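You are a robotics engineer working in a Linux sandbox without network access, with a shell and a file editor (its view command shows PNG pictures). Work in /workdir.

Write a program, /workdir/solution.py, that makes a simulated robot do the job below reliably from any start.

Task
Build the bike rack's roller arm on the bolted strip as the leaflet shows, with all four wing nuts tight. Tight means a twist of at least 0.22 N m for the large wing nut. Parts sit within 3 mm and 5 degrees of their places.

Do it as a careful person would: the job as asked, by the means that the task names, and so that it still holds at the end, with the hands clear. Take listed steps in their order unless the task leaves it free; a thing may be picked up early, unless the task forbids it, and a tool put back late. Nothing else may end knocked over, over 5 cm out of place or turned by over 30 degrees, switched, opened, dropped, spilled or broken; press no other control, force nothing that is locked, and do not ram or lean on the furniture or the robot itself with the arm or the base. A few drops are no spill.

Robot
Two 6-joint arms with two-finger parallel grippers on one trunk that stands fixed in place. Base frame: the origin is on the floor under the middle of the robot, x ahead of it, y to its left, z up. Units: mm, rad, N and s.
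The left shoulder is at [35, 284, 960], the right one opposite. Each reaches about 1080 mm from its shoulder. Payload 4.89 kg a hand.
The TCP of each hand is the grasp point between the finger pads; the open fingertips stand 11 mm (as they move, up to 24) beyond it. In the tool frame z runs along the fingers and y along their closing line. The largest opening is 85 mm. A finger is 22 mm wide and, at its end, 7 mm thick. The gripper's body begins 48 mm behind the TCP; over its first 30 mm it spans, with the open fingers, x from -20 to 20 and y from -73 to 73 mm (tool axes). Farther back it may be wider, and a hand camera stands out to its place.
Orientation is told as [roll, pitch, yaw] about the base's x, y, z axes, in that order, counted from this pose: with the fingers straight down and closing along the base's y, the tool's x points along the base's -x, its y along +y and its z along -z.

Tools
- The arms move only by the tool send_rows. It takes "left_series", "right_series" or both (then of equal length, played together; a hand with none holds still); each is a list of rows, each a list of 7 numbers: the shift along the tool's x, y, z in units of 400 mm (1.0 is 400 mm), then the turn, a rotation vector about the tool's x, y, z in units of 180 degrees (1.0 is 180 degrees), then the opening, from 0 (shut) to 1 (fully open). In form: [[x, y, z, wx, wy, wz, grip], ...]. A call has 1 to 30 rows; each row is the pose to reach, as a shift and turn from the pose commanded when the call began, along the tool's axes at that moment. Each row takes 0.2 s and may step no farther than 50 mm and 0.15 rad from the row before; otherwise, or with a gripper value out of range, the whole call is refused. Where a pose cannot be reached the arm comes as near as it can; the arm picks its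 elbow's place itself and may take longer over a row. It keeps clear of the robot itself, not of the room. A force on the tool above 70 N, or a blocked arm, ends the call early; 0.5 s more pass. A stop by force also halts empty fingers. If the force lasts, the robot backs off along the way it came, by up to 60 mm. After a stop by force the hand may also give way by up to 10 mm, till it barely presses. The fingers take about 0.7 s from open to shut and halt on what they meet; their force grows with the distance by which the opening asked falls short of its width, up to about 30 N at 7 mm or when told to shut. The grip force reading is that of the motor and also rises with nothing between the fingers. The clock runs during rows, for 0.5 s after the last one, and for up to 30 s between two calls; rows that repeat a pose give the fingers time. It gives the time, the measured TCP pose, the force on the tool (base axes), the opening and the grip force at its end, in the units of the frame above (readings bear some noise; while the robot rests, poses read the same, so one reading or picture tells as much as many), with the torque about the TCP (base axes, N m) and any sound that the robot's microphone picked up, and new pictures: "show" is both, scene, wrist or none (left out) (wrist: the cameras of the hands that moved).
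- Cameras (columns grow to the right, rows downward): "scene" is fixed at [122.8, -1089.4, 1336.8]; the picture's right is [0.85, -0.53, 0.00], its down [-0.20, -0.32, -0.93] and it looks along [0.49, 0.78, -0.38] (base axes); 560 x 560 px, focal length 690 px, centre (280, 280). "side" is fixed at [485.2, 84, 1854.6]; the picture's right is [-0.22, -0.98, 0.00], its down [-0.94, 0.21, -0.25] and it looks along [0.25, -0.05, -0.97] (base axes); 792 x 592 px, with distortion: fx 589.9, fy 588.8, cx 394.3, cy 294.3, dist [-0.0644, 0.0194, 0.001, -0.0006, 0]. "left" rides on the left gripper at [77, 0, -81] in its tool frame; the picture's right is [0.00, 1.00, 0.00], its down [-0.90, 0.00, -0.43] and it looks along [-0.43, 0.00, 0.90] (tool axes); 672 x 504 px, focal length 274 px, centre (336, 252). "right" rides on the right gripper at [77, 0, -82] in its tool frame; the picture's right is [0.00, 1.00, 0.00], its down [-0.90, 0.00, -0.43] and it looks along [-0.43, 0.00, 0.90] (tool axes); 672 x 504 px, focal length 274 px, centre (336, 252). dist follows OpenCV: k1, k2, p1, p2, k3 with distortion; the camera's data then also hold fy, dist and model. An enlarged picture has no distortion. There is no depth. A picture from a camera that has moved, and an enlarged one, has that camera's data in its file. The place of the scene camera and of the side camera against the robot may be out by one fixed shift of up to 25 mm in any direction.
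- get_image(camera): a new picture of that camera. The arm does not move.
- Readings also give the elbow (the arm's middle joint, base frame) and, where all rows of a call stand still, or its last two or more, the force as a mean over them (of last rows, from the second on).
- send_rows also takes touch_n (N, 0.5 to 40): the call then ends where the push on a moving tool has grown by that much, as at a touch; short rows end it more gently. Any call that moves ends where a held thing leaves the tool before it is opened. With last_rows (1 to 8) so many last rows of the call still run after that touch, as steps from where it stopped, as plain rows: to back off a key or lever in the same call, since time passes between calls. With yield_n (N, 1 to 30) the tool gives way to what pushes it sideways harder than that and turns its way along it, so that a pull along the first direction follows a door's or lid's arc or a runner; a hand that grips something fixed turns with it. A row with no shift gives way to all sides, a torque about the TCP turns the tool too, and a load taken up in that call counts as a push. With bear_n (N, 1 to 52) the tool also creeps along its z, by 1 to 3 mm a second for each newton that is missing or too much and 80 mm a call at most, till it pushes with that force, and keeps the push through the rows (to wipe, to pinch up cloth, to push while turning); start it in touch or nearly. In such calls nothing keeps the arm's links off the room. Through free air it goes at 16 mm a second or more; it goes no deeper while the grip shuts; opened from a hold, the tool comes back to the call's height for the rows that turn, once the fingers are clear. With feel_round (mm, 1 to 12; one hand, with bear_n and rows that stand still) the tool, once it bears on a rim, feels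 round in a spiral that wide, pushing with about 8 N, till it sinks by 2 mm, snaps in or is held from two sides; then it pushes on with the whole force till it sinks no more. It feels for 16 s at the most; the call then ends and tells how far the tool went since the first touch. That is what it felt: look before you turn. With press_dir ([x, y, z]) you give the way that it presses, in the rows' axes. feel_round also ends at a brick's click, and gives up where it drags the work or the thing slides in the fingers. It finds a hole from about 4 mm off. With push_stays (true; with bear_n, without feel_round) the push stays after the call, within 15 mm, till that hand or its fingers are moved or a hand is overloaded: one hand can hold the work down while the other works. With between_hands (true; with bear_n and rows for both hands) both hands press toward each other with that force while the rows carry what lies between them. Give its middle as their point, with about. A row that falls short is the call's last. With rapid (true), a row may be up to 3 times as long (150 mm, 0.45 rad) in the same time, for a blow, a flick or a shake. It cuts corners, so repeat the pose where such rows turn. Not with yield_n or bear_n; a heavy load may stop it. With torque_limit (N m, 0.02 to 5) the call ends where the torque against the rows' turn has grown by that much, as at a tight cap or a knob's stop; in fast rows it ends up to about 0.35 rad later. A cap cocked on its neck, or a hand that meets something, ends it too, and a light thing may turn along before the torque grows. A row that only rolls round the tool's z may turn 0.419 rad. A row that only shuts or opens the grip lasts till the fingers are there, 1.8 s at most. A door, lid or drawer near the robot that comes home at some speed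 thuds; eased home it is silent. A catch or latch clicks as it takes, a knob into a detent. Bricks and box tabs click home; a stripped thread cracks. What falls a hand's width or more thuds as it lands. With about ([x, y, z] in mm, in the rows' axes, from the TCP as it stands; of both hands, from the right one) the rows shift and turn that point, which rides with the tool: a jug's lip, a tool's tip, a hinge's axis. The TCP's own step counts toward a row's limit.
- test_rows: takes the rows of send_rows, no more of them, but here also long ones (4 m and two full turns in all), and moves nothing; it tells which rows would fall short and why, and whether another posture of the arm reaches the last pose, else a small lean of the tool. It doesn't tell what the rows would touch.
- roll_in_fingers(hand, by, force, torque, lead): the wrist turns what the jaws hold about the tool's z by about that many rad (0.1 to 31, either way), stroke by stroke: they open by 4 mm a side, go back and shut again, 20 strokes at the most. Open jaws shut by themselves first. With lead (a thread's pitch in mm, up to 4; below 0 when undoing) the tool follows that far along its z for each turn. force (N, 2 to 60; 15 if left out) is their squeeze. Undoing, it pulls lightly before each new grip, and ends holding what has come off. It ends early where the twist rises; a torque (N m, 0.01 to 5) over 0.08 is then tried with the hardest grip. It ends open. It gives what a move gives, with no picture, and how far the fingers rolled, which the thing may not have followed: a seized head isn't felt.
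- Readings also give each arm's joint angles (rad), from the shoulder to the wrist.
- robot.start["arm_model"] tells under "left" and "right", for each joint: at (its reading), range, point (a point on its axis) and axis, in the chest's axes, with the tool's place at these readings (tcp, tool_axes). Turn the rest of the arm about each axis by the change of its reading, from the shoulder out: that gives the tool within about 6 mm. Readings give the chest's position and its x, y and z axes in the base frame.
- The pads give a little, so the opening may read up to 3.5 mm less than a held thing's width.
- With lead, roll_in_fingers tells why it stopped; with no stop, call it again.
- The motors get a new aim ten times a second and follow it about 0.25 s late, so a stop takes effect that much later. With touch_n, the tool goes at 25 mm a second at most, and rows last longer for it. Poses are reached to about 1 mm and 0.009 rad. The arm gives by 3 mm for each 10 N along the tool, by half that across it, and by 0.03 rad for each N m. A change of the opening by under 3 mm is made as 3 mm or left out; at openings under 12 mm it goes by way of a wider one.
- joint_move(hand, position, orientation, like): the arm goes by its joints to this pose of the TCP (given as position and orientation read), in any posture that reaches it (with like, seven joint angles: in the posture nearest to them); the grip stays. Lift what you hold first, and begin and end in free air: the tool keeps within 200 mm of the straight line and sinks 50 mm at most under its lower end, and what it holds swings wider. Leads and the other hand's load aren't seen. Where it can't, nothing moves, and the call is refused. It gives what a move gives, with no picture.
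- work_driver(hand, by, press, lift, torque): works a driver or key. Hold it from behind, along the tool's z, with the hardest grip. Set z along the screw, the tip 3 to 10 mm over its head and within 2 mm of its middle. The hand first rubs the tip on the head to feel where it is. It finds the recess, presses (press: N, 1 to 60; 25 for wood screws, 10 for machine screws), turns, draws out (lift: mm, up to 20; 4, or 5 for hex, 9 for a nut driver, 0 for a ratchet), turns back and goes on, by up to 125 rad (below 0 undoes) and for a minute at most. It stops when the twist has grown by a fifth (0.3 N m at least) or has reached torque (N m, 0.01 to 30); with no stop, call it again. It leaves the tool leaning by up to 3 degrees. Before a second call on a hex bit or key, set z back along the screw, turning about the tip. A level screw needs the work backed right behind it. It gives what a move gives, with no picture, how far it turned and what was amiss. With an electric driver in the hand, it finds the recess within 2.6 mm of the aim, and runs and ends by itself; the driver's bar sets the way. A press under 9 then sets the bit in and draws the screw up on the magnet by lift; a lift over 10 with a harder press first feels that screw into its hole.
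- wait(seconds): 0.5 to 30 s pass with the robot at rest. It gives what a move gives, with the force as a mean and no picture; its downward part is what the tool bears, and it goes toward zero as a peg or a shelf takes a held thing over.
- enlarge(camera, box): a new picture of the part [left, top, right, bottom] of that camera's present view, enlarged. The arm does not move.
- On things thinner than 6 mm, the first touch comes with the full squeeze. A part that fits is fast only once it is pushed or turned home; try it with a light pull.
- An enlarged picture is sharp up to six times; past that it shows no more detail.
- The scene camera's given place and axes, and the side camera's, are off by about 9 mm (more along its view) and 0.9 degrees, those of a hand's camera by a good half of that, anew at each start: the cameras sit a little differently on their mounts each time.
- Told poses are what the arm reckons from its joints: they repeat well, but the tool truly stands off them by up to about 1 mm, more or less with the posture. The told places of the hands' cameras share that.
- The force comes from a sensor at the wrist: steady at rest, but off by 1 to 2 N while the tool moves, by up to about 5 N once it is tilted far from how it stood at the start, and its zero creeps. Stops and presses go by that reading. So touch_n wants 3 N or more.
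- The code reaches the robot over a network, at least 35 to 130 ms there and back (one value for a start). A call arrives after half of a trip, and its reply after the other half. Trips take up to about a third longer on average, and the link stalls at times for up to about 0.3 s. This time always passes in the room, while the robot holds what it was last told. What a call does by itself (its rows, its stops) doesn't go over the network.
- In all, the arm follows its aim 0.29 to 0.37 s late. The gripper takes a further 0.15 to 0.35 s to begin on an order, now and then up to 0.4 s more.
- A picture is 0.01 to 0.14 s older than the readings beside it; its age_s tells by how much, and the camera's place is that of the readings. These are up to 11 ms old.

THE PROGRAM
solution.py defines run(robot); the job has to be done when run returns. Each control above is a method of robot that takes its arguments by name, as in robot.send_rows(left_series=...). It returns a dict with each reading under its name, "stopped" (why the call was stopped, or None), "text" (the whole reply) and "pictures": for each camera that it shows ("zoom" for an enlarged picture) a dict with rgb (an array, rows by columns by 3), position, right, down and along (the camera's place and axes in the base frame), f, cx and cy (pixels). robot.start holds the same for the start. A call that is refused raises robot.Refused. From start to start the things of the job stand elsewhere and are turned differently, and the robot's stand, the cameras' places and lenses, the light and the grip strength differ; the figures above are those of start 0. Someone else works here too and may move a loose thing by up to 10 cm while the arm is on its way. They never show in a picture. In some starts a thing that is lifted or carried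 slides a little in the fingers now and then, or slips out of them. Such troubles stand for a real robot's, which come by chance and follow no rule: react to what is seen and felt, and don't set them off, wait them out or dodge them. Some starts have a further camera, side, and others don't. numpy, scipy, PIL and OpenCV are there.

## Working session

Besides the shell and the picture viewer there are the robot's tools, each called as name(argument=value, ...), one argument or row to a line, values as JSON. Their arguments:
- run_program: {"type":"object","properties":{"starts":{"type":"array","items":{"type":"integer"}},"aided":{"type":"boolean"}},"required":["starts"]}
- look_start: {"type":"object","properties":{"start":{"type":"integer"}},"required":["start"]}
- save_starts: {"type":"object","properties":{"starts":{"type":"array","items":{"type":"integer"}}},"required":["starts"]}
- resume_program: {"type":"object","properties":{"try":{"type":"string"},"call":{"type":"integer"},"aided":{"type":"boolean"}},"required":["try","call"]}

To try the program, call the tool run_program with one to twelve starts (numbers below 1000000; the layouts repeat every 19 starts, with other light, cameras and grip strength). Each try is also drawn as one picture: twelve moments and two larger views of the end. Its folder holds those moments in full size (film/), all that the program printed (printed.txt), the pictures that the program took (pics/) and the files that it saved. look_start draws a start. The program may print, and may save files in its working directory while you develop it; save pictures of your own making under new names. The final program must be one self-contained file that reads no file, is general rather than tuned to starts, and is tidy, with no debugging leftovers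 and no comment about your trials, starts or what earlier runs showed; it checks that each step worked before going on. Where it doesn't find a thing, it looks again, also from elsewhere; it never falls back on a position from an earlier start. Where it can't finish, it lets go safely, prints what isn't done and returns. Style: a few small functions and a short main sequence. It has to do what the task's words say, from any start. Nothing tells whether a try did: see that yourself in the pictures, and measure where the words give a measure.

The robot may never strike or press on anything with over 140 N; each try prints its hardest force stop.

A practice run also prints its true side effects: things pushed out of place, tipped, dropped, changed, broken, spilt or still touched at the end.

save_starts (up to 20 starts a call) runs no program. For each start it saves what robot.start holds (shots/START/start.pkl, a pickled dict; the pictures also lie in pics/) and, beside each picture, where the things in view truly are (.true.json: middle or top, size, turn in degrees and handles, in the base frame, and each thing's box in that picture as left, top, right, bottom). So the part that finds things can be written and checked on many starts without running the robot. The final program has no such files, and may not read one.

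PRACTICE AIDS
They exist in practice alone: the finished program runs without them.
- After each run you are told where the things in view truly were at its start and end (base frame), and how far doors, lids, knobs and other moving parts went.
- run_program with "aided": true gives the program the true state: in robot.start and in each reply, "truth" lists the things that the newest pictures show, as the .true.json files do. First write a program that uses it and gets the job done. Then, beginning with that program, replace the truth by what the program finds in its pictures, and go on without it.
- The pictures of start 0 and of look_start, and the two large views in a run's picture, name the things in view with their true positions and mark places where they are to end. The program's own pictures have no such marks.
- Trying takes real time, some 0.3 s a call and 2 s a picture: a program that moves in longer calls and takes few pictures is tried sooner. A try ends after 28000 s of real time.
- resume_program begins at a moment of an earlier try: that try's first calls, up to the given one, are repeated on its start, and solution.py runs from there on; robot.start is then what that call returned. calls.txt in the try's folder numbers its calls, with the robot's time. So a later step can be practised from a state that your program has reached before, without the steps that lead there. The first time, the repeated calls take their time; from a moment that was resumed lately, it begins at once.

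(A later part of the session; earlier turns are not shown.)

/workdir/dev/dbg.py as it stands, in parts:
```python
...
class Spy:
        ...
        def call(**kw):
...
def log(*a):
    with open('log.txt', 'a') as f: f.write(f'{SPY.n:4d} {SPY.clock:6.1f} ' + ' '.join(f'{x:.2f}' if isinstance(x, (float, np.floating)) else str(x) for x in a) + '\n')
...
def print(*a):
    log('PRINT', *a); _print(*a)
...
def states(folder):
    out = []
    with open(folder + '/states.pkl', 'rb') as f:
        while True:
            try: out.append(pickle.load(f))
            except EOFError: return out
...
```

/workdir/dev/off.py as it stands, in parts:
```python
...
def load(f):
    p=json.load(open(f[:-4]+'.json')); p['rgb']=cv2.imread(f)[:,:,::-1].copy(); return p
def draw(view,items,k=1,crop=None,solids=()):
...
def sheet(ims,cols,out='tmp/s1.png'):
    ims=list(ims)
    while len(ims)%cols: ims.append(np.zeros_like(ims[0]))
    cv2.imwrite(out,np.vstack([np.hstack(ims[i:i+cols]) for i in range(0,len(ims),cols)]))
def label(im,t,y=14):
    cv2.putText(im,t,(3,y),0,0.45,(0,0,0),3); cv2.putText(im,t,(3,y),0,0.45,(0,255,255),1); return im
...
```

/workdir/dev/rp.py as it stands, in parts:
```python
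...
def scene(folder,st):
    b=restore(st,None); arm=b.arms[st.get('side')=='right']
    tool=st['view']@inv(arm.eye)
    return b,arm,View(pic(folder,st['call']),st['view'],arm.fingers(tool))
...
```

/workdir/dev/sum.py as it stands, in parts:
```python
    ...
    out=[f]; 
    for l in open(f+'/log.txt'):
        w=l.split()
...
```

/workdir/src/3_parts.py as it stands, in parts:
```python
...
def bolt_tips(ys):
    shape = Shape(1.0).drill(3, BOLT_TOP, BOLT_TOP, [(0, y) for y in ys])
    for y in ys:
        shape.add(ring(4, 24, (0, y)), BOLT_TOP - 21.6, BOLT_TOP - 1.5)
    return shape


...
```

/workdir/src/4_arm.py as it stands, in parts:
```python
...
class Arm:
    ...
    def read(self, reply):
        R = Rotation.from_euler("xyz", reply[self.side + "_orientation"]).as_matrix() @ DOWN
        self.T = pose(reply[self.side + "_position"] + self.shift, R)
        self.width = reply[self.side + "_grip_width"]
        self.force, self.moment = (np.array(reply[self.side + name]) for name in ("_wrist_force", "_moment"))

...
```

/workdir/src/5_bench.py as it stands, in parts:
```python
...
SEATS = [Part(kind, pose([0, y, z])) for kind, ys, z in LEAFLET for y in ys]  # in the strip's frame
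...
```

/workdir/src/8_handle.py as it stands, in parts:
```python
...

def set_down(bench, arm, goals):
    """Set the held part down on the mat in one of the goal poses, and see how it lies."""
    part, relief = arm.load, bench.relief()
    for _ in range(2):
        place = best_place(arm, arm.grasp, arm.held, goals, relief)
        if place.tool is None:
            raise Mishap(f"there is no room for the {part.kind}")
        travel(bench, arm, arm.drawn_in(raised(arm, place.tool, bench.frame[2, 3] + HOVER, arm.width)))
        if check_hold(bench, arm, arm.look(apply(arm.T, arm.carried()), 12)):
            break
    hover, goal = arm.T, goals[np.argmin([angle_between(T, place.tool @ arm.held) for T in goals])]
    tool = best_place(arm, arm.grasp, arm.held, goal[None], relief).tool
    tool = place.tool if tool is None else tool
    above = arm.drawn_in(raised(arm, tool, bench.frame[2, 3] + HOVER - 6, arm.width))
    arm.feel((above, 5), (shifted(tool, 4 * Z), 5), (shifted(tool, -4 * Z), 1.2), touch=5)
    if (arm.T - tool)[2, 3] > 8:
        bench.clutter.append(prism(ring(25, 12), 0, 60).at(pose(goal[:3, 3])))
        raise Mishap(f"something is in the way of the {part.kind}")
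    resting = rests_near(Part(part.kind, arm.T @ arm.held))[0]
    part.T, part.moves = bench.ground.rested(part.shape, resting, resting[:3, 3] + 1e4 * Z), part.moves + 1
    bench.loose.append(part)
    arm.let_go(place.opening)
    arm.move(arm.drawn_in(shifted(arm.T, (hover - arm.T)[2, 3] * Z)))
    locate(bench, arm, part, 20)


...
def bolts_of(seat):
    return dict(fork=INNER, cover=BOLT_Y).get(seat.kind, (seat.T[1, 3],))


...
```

```bash
cd /workdir && cat > dev/lg.py <<'EOF'
# compact log: lg.py folder [from [to]]
import sys,re
f=sys.argv[1]; a=int(sys.argv[2]) if len(sys.argv)>2 else 0; b=int(sys.argv[3]) if len(sys.argv)>3 else 1e9; n=0
for l in open('runs/'+f+'/log.txt'):
    w=l.split()
    if w and w[0].isdigit(): n=int(w[0])
    if not w or not a<=n<=b or (len(w)>2 and w[2] in ('settle','set_down','stock') and '-a' not in sys.argv): continue
    if len(w)>3 and w[2:4]==['feel','free'] and '-a' not in sys.argv: continue
    l=re.sub(r'\s+',' ',l).replace('[ ','[').replace(' ]',']')
    print(l[:230])
EOF
for s in 0 14; do echo "-- $s"; python3 dev/lg.py 016_start$s | cut -c1-200; done
```

```text
-- 0
 14 19.2 === seat 0 nut 
 14 19.2 pick nut right cost 128 tilt 0 twist -81 open 54 grasp pinch relay 
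 17 48.2 locate nut 26 0.74 d[0.1 0.8 0.2] a[0.1 -0.1 0.3] at [-146.6 -428.8 8.6] r0 e0 
 19 52.7 locate nut 7 0.78 d[0.4 -0.2 0.1] a[-0.5 -0.3 -0.] at [-146.2 -429. 8.8] r-0 e-0 
 21 55.9 shut 40.00 F [0.1 0.4 0.3] 
 21 55.9 picked True w 40.00 of 39.80 
 24 67.0 hold True tight 0.64 broad 0.65 d[-0.1 -0. 0.1] a[0.3 -0.8 -0.1] w 40.00 
 25 71.6 feel touch left [0.2 -0.1 4.8] F [0. -1.3 -1.2] 
 28 74.8 locate nut 20 0.73 d[1.5 5.6 0.2] a[0.1 0.4 -0.6] at [-148.3 -219.4 11.2] r-0 e90 
 28 74.8 UPRIGHT 
 28 74.8 === seat 0 nut 
 28 74.8 pick nut right cost 145 tilt 0 twist 107 open 50 grasp pinch relay 
 31 81.7 locate nut 26 0.74 d[3.4 0.9 -0.4] a[-7.2 17.8 0.] at [56.2 -203.4 7.9] r-19 e0 
 31 81.7 picked False w 49.60 of 39.80 
 31 81.7 pick nut right cost 170 tilt 0 twist 107 open 54 grasp pinch relay 
 34 85.7 locate nut 26 0.74 d[0.1 0.2 0.1] a[0. 0. 0.] at [56.3 -203.2 8.] r-19 e0 
 36 90.1 locate nut 7 0.74 d[-0.1 -0.3 0.3] a[0.1 -0.6 0.3] at [56.2 -203.5 8.3] r-18 e0 
 40 96.2 shut 39.20 F [-0.3 0.1 0.5] 
 40 96.2 picked True w 39.20 of 39.80 
 41 98.0 STOP stopped in row 7 (right hand): the held thing left the tool; the commanded pose is now the measured one [-0.6 -0.1 -0.4] 
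 41 98.0 PRINT stopped in row 7 (right hand): the held thing left the tool; the commanded pose is now the measured one 
 42 103.9 Traceback (most recent call last): 
 File "solution.py", line 1641, in _run 
 if pick(bench, plan): set_down(bench, plan.arm, plan.goals) 
 ~~~~~~~~^^^^^^^^^^^^^^^^^^^^^^^^^^^^^ 
 File "solution.py", line 1538, in <lambda> 
 f = globals()[name]; globals()[name] = lambda *a, **k: w(f, *a, **k) 
 ~^^^^^^^^^^^^ 
 File "solution.py", line 1603, in _ 
 log('set_down'); f(b, arm, goals) 
 ~^^^^^^^^^^^^^^^ 
 File "solution.py", line 1267, in set_down 
 travel(bench, arm, arm.drawn_in(raised(arm, place.tool, bench.frame[2, 3] + HOVER, arm.width))) 
 ~~~~~~^^^^^^^^^^^^^^^^^^^^^^^^^^^^^^^^^^^^^^^^^^^^^^^^^^^^^^^^^^^^^^^^^^^^^^^^^^^^^^^^^^^^^^^^^ 
 File "solution.py", line 1137, in travel 
 arm.move(up, over, target) 
 ~~~~~~~~^^^^^^^^^^^^^^^^^^ 
 File "solution.py", line 562, in move 
 raise Mishap(stopped or "the arm fell short") 
<run_path>.Mishap: stopped in row 7 (right hand): the held thing left the tool; the commanded pose is now the measured one 
During handling of the above exception, another exception occurred: 
Traceback (most recent call last): 
 File "solution.py", line 1614, in run 
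 try: _run(SPY) 
 ~~~~^^^^^ 
 File "solution.py", line 1645, in _run 
 if plan.arm.load: put_aside(bench, plan.arm) 
 ~~~~~~~~~^^^^^^^^^^^^^^^^^ 
 File "solution.py", line 1296, in put_aside 
 return set_down(bench, arm, goals) 
 File "solution.py", line 1538, in <lambda> 
 f = globals()[name]; globals()[name] = lambda *a, **k: w(f, *a, **k) 
 ~^^^^^^^^^^^^ 
 File "solution.py", line 1603, in _ 
 log('set_down'); f(b, arm, goals) 
 ~^^^^^^^^^^^^^^^ 
 File "solution.py", line 1267, in set_down 
 travel(bench, arm, arm.drawn_in(raised(arm, place.tool, bench.frame[2, 3] + HOVER, arm.width))) 
 ~~~~~~^^^^^^^^^^^^^^^^^^^^^^^^^^^^^^^^^^^^^^^^^^^^^^^^^^^^^^^^^^^^^^^^^^^^^^^^^^^^^^^^^^^^^^^^^ 
 File "solution.py", line 1137, in travel 
 arm.move(up, over, target) 
 ~~~~~~~~^^^^^^^^^^^^^^^^^^ 
 File "solution.py", line 560, in move 
 stopped = self.follow(poses[1:] + poses[-1:]) 
 File "solution.py", line 548, in follow 
 stopped = self.send(rows, **options) 
 File "solution.py", line 1542, in <lambda> 
 f = getattr(Arm, name); setattr(Arm, name, lambda *a, **k: w(f, *a, **k)) 
 ~^^^^^^^^^^^^ 
 File "solution.py", line 1558, in _ 
 r = f(arm, rows, **k) 
 File "solution.py", line 526, in send 
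 raise Slip(f"the {lost.kind} left the fingers") 
<run_path>.Slip: the nut left the fingers 
 42 103.9 END 
-- 14
 14 17.4 === seat 0 nut 
 14 17.4 pick nut right cost 542 tilt 0 twist -103 open 35 grasp pinch relay 
 17 43.5 locate nut 26 0.84 d[-0.2 -0.4 -2.4] a[15.1 -4.1 -0.7] at [-157.8 -50.5 7.6] r19 e-2 
 17 43.5 picked False w 34.40 of 20.80 
 17 43.5 pick nut right cost 517 tilt 0 twist -104 open 35 grasp pinch relay 
 20 47.0 locate nut 26 0.83 d[-0.1 -0.3 -0.2] a[-0. -0.1 0.1] at [-157.9 -50.8 7.4] r19 e-2 
 22 51.4 locate nut 7 0.81 d[-0.5 -0.3 0.5] a[-0.1 0.6 -0.1] at [-158.4 -51.1 7.8] r19 e-1 
 26 56.3 shut 21.20 F [-0.1 -0.4 -0.3] 
 26 56.3 picked True w 21.20 of 20.80 
 28 61.8 hold True tight 0.81 broad 0.76 d[0.9 0.5 -0.3] a[-0.4 1.7 0.] w 21.20 
 29 66.8 feel touch left [0.4 -0.2 3.2] F [-0.6 0.2 1.3] 
 32 69.8 locate nut 20 0.84 d[1.4 -1. 0.2] a[8.3 16.5 -0.1] at [-104.2 -126.2 8.4] r-18 e1 
 32 69.8 pick nut right cost 140 tilt 0 twist 61 open 54 grasp pinch relay 
 35 77.0 locate nut 26 0.76 d[-0. -0.5 -0.1] a[0.3 -1.4 -0.7] at [-104.2 -126.7 8.3] r-17 e0 
 37 81.3 locate nut 7 0.76 d[0.1 -0. 0.2] a[-0.1 0.6 0.3] at [-104.2 -126.7 8.5] r-18 e0 
 41 86.3 shut 39.20 F [-0.1 0. 0.] 
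 41 86.3 picked True w 39.20 of 39.80 
 44 95.5 hold True tight 0.68 broad 0.68 d[-0. -0. -0.3] a[0.2 -0.8 0.3] w 39.20 
 45 100.5 PRINT the nut left the fingers 
 45 100.5 === seat 0 nut 
 45 100.5 pick nut right cost 123 tilt 0 twist 35 open 54 grasp pinch relay 
 47 108.5 SOUND heard: thud 
 48 108.5 locate nut 26 0.76 d[-0.2 0.2 0.] a[-14.9 -5.6 2.2] at [-108.1 -336. 8.5] r17 e-0 
 48 108.5 picked False w 53.60 of 39.80 
 48 108.5 pick nut right cost 126 tilt 0 twist 37 open 54 grasp pinch relay 
 51 112.2 locate nut 26 0.76 d[-0.1 -0.2 -0.1] a[0. 0.2 0.] at [-108.2 -336.1 8.4] r17 e-0 
 53 116.5 locate nut 7 0.75 d[0.2 0.2 0.3] a[-0.6 -0. -0.2] at [-108. -335.9 8.7] r18 e0 
 55 119.2 shut 39.20 F [0.1 -0.3 0.4] 
 55 119.2 picked True w 39.20 of 39.80 
 57 125.9 hold True tight 0.66 broad 0.67 d[-0.3 -0.1 0.1] a[0.4 0.1 -0.3] w 39.20 
 58 129.7 feel touch left [-0.1 -0.5 12.1] F [0.5 1.8 3.1] 
 58 129.7 PRINT something is in the way of the nut 
 60 133.1 hold True tight 0.64 broad 0.65 d[-0.1 -0. 0.1] a[0.1 -0.2 0.] w 38.80 
 61 138.1 feel touch left [0.6 0.2 3.7] F [1.6 1.3 3.] 
 64 141.2 locate nut 20 0.82 d[-12.8 -5.2 -2.5] a[-57.9 -76.7 64.4] at [-118.2 -280.1 8.5] r19 e1 
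 64 141.2 pick nut right cost 137 tilt 0 twist 19 open 54 grasp pinch relay 
 67 153.3 locate nut 26 0.74 d[-0.2 0.1 0.1] a[1.7 -0.8 0.4] at [-118.4 -280. 8.6] r17 e-0 
 69 157.6 locate nut 7 0.75 d[-0.1 0.1 -0.1] a[-0.9 0.5 -0.2] at [-118.5 -279.9 8.5] r18 e0 
 73 162.6 shut 39.20 F [-0.2 -0.2 0.5] 
 73 162.6 picked True w 39.20 of 39.80 
 76 170.7 hold True tight 0.70 broad 0.70 d[-0.2 -0. -0.3] a[-0.1 -1.3 -0.1] w 39.20 
 77 175.4 PRINT the nut left the fingers 
 77 175.4 === seat 0 nut 
 77 175.4 pick nut right cost 191 tilt 0 twist -133 open 50 grasp pinch relay 
 79 183.1 SOUND heard: thud 
 80 183.1 locate nut 26 0.74 d[0.3 0.6 -0.1] a[-1.3 -0.5 -0.4] at [-44.8 -359.8 8.] r18 e-0 
 82 187.4 locate nut 7 0.74 d[-0.7 -0.1 -0.1] a[-0.2 -0.4 -0.2] at [-45.4 -359.9 7.9] r18 e0 
 86 192.2 shut 39.20 F [-0.5 -0.5 0.1] 
 86 192.2 picked True w 39.20 of 39.80 
 89 200.2 hold True tight 0.68 broad 0.68 d[0.5 0. -0.6] a[-1.4 -1. -0.1] w 39.20 
 90 203.9 feel touch left [0.5 0.6 16.2] F [0.8 1.4 3.] 
 90 203.9 PRINT something is in the way of the nut 
 90 203.9 Traceback (most recent call last): 
 File "solution.py", line 1641, in _run 
 if pick(bench, plan): set_down(bench, plan.arm, plan.goals) 
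 ~~~~~~~~^^^^^^^^^^^^^^^^^^^^^^^^^^^^^ 
 File "solution.py", line 1538, in <lambda> 
 f = globals()[name]; globals()[name] = lambda *a, **k: w(f, *a, **k) 
 ~^^^^^^^^^^^^ 
 File "solution.py", line 1603, in _ 
 log('set_down'); f(b, arm, goals) 
 ~^^^^^^^^^^^^^^^ 
 File "solution.py", line 1277, in set_down 
 raise Mishap(f"something is in the way of the {part.kind}") 
<run_path>.Mishap: something is in the way of the nut 
During handling of the above exception, another exception occurred: 
Traceback (most recent call last): 
 File "solution.py", line 1614, in run 
 try: _run(SPY) 
 ~~~~^^^^^ 
 File "solution.py", line 1645, in _run 
 if plan.arm.load: put_aside(bench, plan.arm) 
 ~~~~~~~~~^^^^^^^^^^^^^^^^^ 
 File "solution.py", line 1297, in put_aside 
 raise Mishap(f"there is no room for the {part.kind}") 
<run_path>.Mishap: there is no room for the nut 
 90 203.9 END 
```

```bash
cd /workdir && for s in 7 11 13 17; do echo "-- $s"; python3 dev/lg.py 016_start$s | grep -v -E "shut|locate nut 26|=== seat" | sed -E 's/ [0-9]+\.[0-9] / /; s/grasp pinch relay//; s/ a\[[^]]*\]//; s/locate nut/loc/; s/pick nut/pick/' | cut -c1-130; done
```

```text
-- 7
 14 pick right cost 131 tilt 0 twist -155 open 54  
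 20 loc 7 0.76 d[-0.3 -0.3 -0.1] at [-85.5 -416.6 8.3] r-0 e0 
 24 picked True w 40.00 of 39.80 
 28 hold False tight 0.26 broad 0.68 d[-1.4 -0. 5.2] w 40.00 
 31 hold True tight 0.65 broad 0.65 d[-0. 0. 0.] w 40.00 
 32 feel touch left [-0.2 -0. 2.7] F [0.5 0.5 2.9] 
 35 loc 20 0.57 d[4.4 -2.4 -0.4] at [-101.8 -202.5 10.6] r0 e88 
 35 UPRIGHT 
 35 pick right cost 125 tilt 0 twist -1 open 54  
 38 picked False w 54.00 of 39.80 
 38 pick right cost 128 tilt 0 twist -1 open 54  
 43 loc 7 0.77 d[0.1 -0. -0.3] at [36.9 -262.3 8.1] r18 e0 
 47 picked True w 39.20 of 39.80 
 50 hold True tight 0.67 broad 0.68 d[-0.2 -0. -0.1] w 39.20 
 51 feel touch left [-0.1 -0.2 4.2] F [-2.7 -1.3 2.3] 
 54 loc 20 0.67 d[-1.4 5.7 -0.6] at [-107.4 -119.5 10.4] r1 e89 
 54 UPRIGHT 
 54 pick right cost 223 tilt 13 twist -135 open 54  
 60 loc 7 0.75 d[-0.3 -0. -0.8] at [-196.6 -334.8 -3.5] r22 e7 
 63 PRINT the fingers missed the nut 
 63 NOPLAN 
 63 pick right cost 125 tilt 0 twist -1 open 54  
 66 picked False w 54.00 of 39.80 
 66 pick right cost 128 tilt 0 twist -1 open 54  
 71 loc 7 0.75 d[-0.3 0.1 -0.1] at [-126.4 -440.3 8.5] r18 e0 
 74 picked True w 39.20 of 39.80 
 76 hold True tight 0.70 broad 0.71 d[-0.5 0.1 0.] w 39.20 
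 77 feel touch left [-0.1 0.1 4.3] F [0.4 1.2 3.7] 
 80 loc 20 0.66 d[6.3 -0.4 -0.] at [-143.8 -400.4 11.] r-0 e90 
 80 UPRIGHT 
 83 END 
-- 11
 14 pick right cost 125 tilt 0 twist -77 open 54  
 19 loc 7 0.77 d[0.2 -0.3 0.2] at [-147.5 -430.2 9.2] r-0 e-1 
 23 picked True w 40.00 of 39.80 
 25 hold True tight 0.67 broad 0.69 d[-0.2 0.1 0.] w 40.00 
 26 feel touch left [-0.3 -0.3 5.] F [-2. -0.7 0.6] 
 29 loc 20 0.73 d[5.2 -2.9 0.4] at [-57.1 -253.2 11.4] r-0 e90 
 29 UPRIGHT 
 29 pick right cost 120 tilt 0 twist 5 open 54  
 32 picked False w 53.60 of 39.80 
 32 pick right cost 148 tilt 0 twist 5 open 54  
 37 loc 7 0.74 d[-0. -0. 0.6] at [-150.8 -263.8 8.7] r18 e0 
 41 picked True w 39.20 of 39.80 
 43 hold True tight 0.64 broad 0.65 d[-0.6 -0. -0.1] w 39.20 
 44 PRINT the nut left the fingers 
 44 pick right cost 135 tilt 0 twist -125 open 54  
 46 SOUND heard: thud 
 47 picked False w 54.50 of 39.80 
 47 pick right cost 163 tilt 0 twist -126 open 54  
 52 loc 7 0.77 d[-0.3 0.1 0.] at [110.6 -308.7 7.9] r-18 e-0 
 55 picked True w 39.20 of 39.80 
 57 hold True tight 0.69 broad 0.69 d[-0.3 0.1 -0.5] w 39.20 
 58 feel touch left [0.3 -0.5 4.1] F [-1.9 1.2 1.7] 
 61 loc 20 0.75 d[0.5 -6. -0.2] at [71. -232. 10.8] r0 e90 
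 61 UPRIGHT 
 61 pick right cost 215 tilt 14 twist 21 open 50  
 66 loc 7 0.73 d[0.1 -0. 0.4] at [10.9 -469.4 -1.5] r-22 e1 
 69 PRINT the fingers missed the nut 
 69 NOPLAN 
 72 END 
-- 13
 14 pick right cost 222 tilt 12 twist -34 open 54  
 17 picked False w 54.00 of 39.80 
 17 pick right cost 123 tilt 0 twist -31 open 54  
 22 loc 7 0.74 d[-0.1 0.2 0.5] at [-146.1 -357.7 9.] r0 e-0 
 23 picked True w 39.70 of 39.80 
 26 hold True tight 0.59 broad 0.59 d[0. 0. -0.1] w 39.70 
 27 feel touch left [0.3 0.1 5.] F [4.2 0.7 1.6] 
 30 loc 20 0.71 d[0.3 5.8 0.2] at [-105.4 -169.1 11.2] r-0 e90 
 30 UPRIGHT 
 30 pick right cost 220 tilt 12 twist -139 open 54  
 34 picked False w 53.50 of 39.80 
 34 pick right cost 167 tilt 0 twist -134 open 54  
 39 loc 7 0.75 d[0.1 0.1 0.8] at [-68.4 -364. 8.6] r19 e0 
 43 picked True w 39.70 of 39.80 
 46 hold True tight 0.61 broad 0.64 d[-0.3 0. -0.5] w 39.70 
 47 feel touch left [0.2 0.2 4.8] F [1. 1.8 3.6] 
 50 loc 20 0.65 d[5.2 0.2 -0.4] at [-56.6 -349.6 10.6] r0 e90 
 50 UPRIGHT 
 50 pick right cost 175 tilt 12 twist 62 open 46  
 53 picked False w 46.00 of 39.80 
 53 pick right cost 513 tilt 0 twist 146 open 35  
 58 loc 7 0.78 d[-0.5 0. 0.3] at [-151.2 -252.4 7.8] r-19 e-2 
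 62 picked True w 21.20 of 20.80 
 65 hold True tight 0.74 broad 0.78 d[0.3 -0.5 -0.6] w 20.80 
 66 feel touch left [0.5 -0. 3.7] F [1. 0.4 1.6] 
 69 loc 20 0.80 d[0.6 1. 0.3] at [-61. -224. 8.5] r19 e0 
 69 pick left cost 137 tilt 0 twist -21 open 54  
 76 loc 7 0.73 d[-0.1 -0.2 0.5] at [-59.8 -223.5 8.7] r18 e0 
 79 picked True w 39.30 of 39.80 
 81 hold True tight 0.62 broad 0.62 d[-0. -0. -0.2] w 39.30 
 82 feel touch left [0. -0.3 5.1] F [0.7 -3. 3.5] 
 85 loc 20 0.69 d[-1. -6. -0.6] at [-129. -106.3 10.4] r1 e89 
 85 UPRIGHT 
 85 pick right cost 357 tilt 24 twist -15 open 54  
 92 loc 7 0.86 d[0.7 0. -0.3] at [-196.3 -82.4 -0.2] r-0 e-64 
 97 PRINT the fingers missed the nut 
 97 pick right cost 398 tilt 12 twist -12 open 46  
 100 picked False w 46.00 of 39.80 
 100 NOPLAN 
 103 END 
-- 17
 14 pick right cost 146 tilt 0 twist 130 open 54  
 17 picked False w 54.40 of 39.80 
 17 pick right cost 130 tilt 0 twist 132 open 54  
 22 loc 7 0.18 d[0. 0. 0.] at [-165.6 -314.8 8.] r0 e0 
 22 PRINT the nut is not where it was 
 22 pick right cost 257 tilt 12 twist -12 open 54  
 28 loc 7 0.76 d[-0.1 0.1 0.6] at [-145.7 -387.5 8.6] r-19 e1 
 30 picked True w 39.10 of 39.80 
 32 hold True tight 0.75 broad 0.80 d[0.2 -0.2 -0.1] w 39.10 
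 36 loc 20 0.69 d[-4. 3.5 0.5] at [-66.4 -296.6 11.5] r1 e89 
 36 UPRIGHT 
 36 NOPLAN 
 36 pick right cost 133 tilt 0 twist 166 open 54  
 40 picked False w 53.70 of 39.80 
 40 pick right cost 148 tilt 0 twist 166 open 54  
 45 loc 7 0.71 d[-0.5 -0.6 0.3] at [12.4 -445.6 8.3] r-17 e0 
 48 picked True w 39.10 of 39.80 
 51 hold True tight 0.65 broad 0.66 d[-0.5 -0. -0.3] w 39.10 
 52 feel touch left [-0.4 0.5 4.8] F [1.4 0.7 3.6] 
 55 loc 20 0.65 d[3.9 5.1 -0.3] at [-102.4 -119.4 10.7] r-0 e89 
 55 UPRIGHT 
 58 END 
```

```bash
cd /workdir && export OMP_NUM_THREADS=1 && cat > dev/v2.py <<'EOF'
# v2.py folder:call[p] ... : draw looks with fits from several runs
exec(open('dev/rp.py').read())
ims=[]
for a in sys.argv[1:]:
    f,c=a.split(':'); folder='runs/'+f; S=states(folder); plain=c.endswith('p'); c=int(c.rstrip('p'))
    st=[s for s in S if s['call']==c and 'view' in s and s['tag']!='stock'][-1]
    b,arm,v=scene(folder,st); items=[]
    if st['tag']=='locate': p=b.loose[st['index']]; items=[(p.shape,p.T)]
    elif st['tag']=='seated': items=[(SEATS[min(st['mounted'],19)].shape,st['found'])]
    else:
        items=[(arm.load.shape,arm.T@arm.held)]
        if st['tag']=='bolts': items.append((bolt_tips(bolts_of(SEATS[st['mounted']])),b.strip))
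    im=draw(v,[] if plain else items); im=cv2.resize(im,(448,336),interpolation=cv2.INTER_AREA); ims.append(label(im,f"{a} {st['tag']}"))
sheet(ims,3 if len(ims)>4 or len(ims)==3 else 2)
EOF
python3 dev/v2.py 016_start7:60 016_start11:66 016_start13:92 016_start14:44p 016_start14:60p 015_start0:868p
```

```text
(no output)
```

View /workdir/tmp/s1.png

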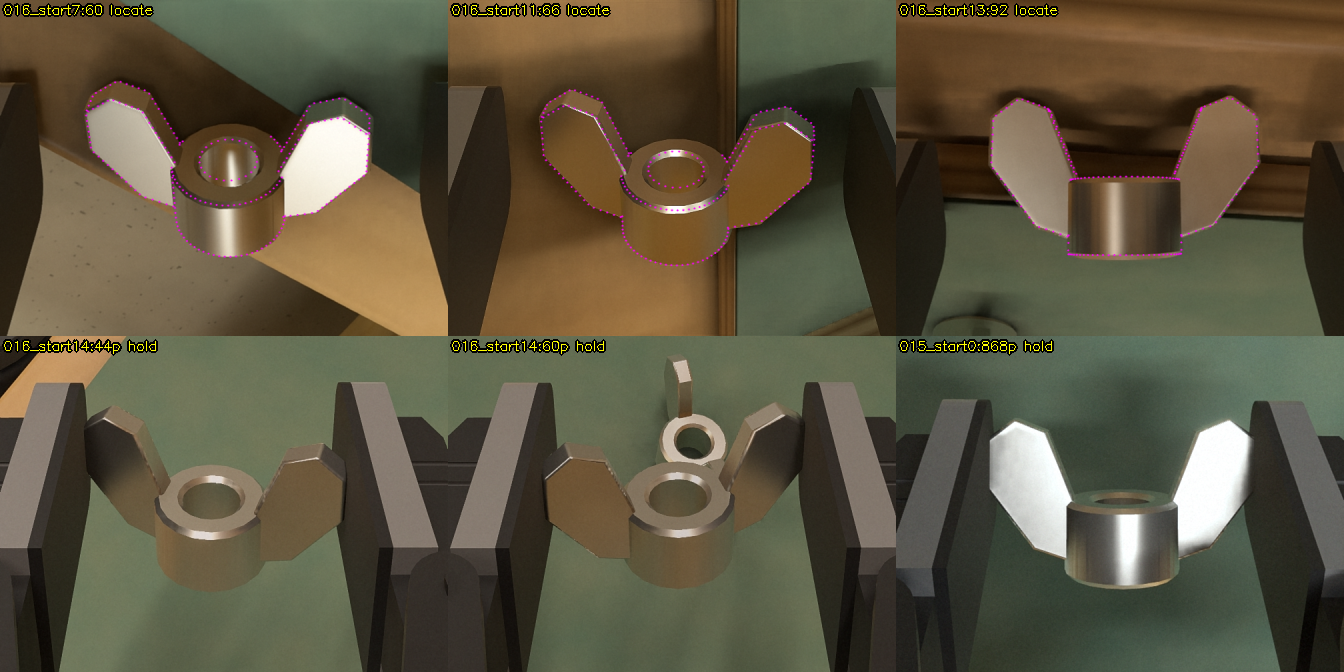

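```bash
cd /workdir && wc -l src/* dev/*
```

```text
    76 src/1_geom.py
   226 src/2_edges.py
    88 src/3_parts.py
   232 src/4_arm.py
    92 src/5_bench.py
   159 src/6_find.py
   230 src/7_plan.py
   296 src/8_handle.py
    50 src/8_nuts.py
    45 src/9_main.py
    26 dev/b1.py
    40 dev/ba.py
    23 dev/ba2.py
    32 dev/base0.py
    55 dev/c1.py
    22 dev/c2.py
    40 dev/c3.py
    31 dev/c4.py
    23 dev/c5.py
     1 dev/cal5.py
   132 dev/dbg.py
    32 dev/e1.py
    23 dev/e2.py
    29 dev/e3.py
    19 dev/e4.py
    26 dev/e5.py
    10 dev/f1.py
    19 dev/f2.py
    13 dev/f3.py
    17 dev/f4.py
    25 dev/f5.py
    17 dev/f6.py
    11 dev/f7.py
     8 dev/f8.py
    13 dev/f9.py
    35 dev/geo1.py
    59 dev/geo2.py
     7 dev/hack.py
    10 dev/lg.py
     3 dev/mk.sh
     9 dev/n1.py
    47 dev/off.py
    28 dev/p1.py
     7 dev/p2.py
    15 dev/p3.py
    26 dev/rect.py
    12 dev/rolls.py
    19 dev/rp.py
    32 dev/s1.py
    15 dev/s2.py
    20 dev/sum.py
    12 dev/t1.py
    14 dev/v1.py
    14 dev/v2.py
    21 dev/x1.py
  2586 total
```

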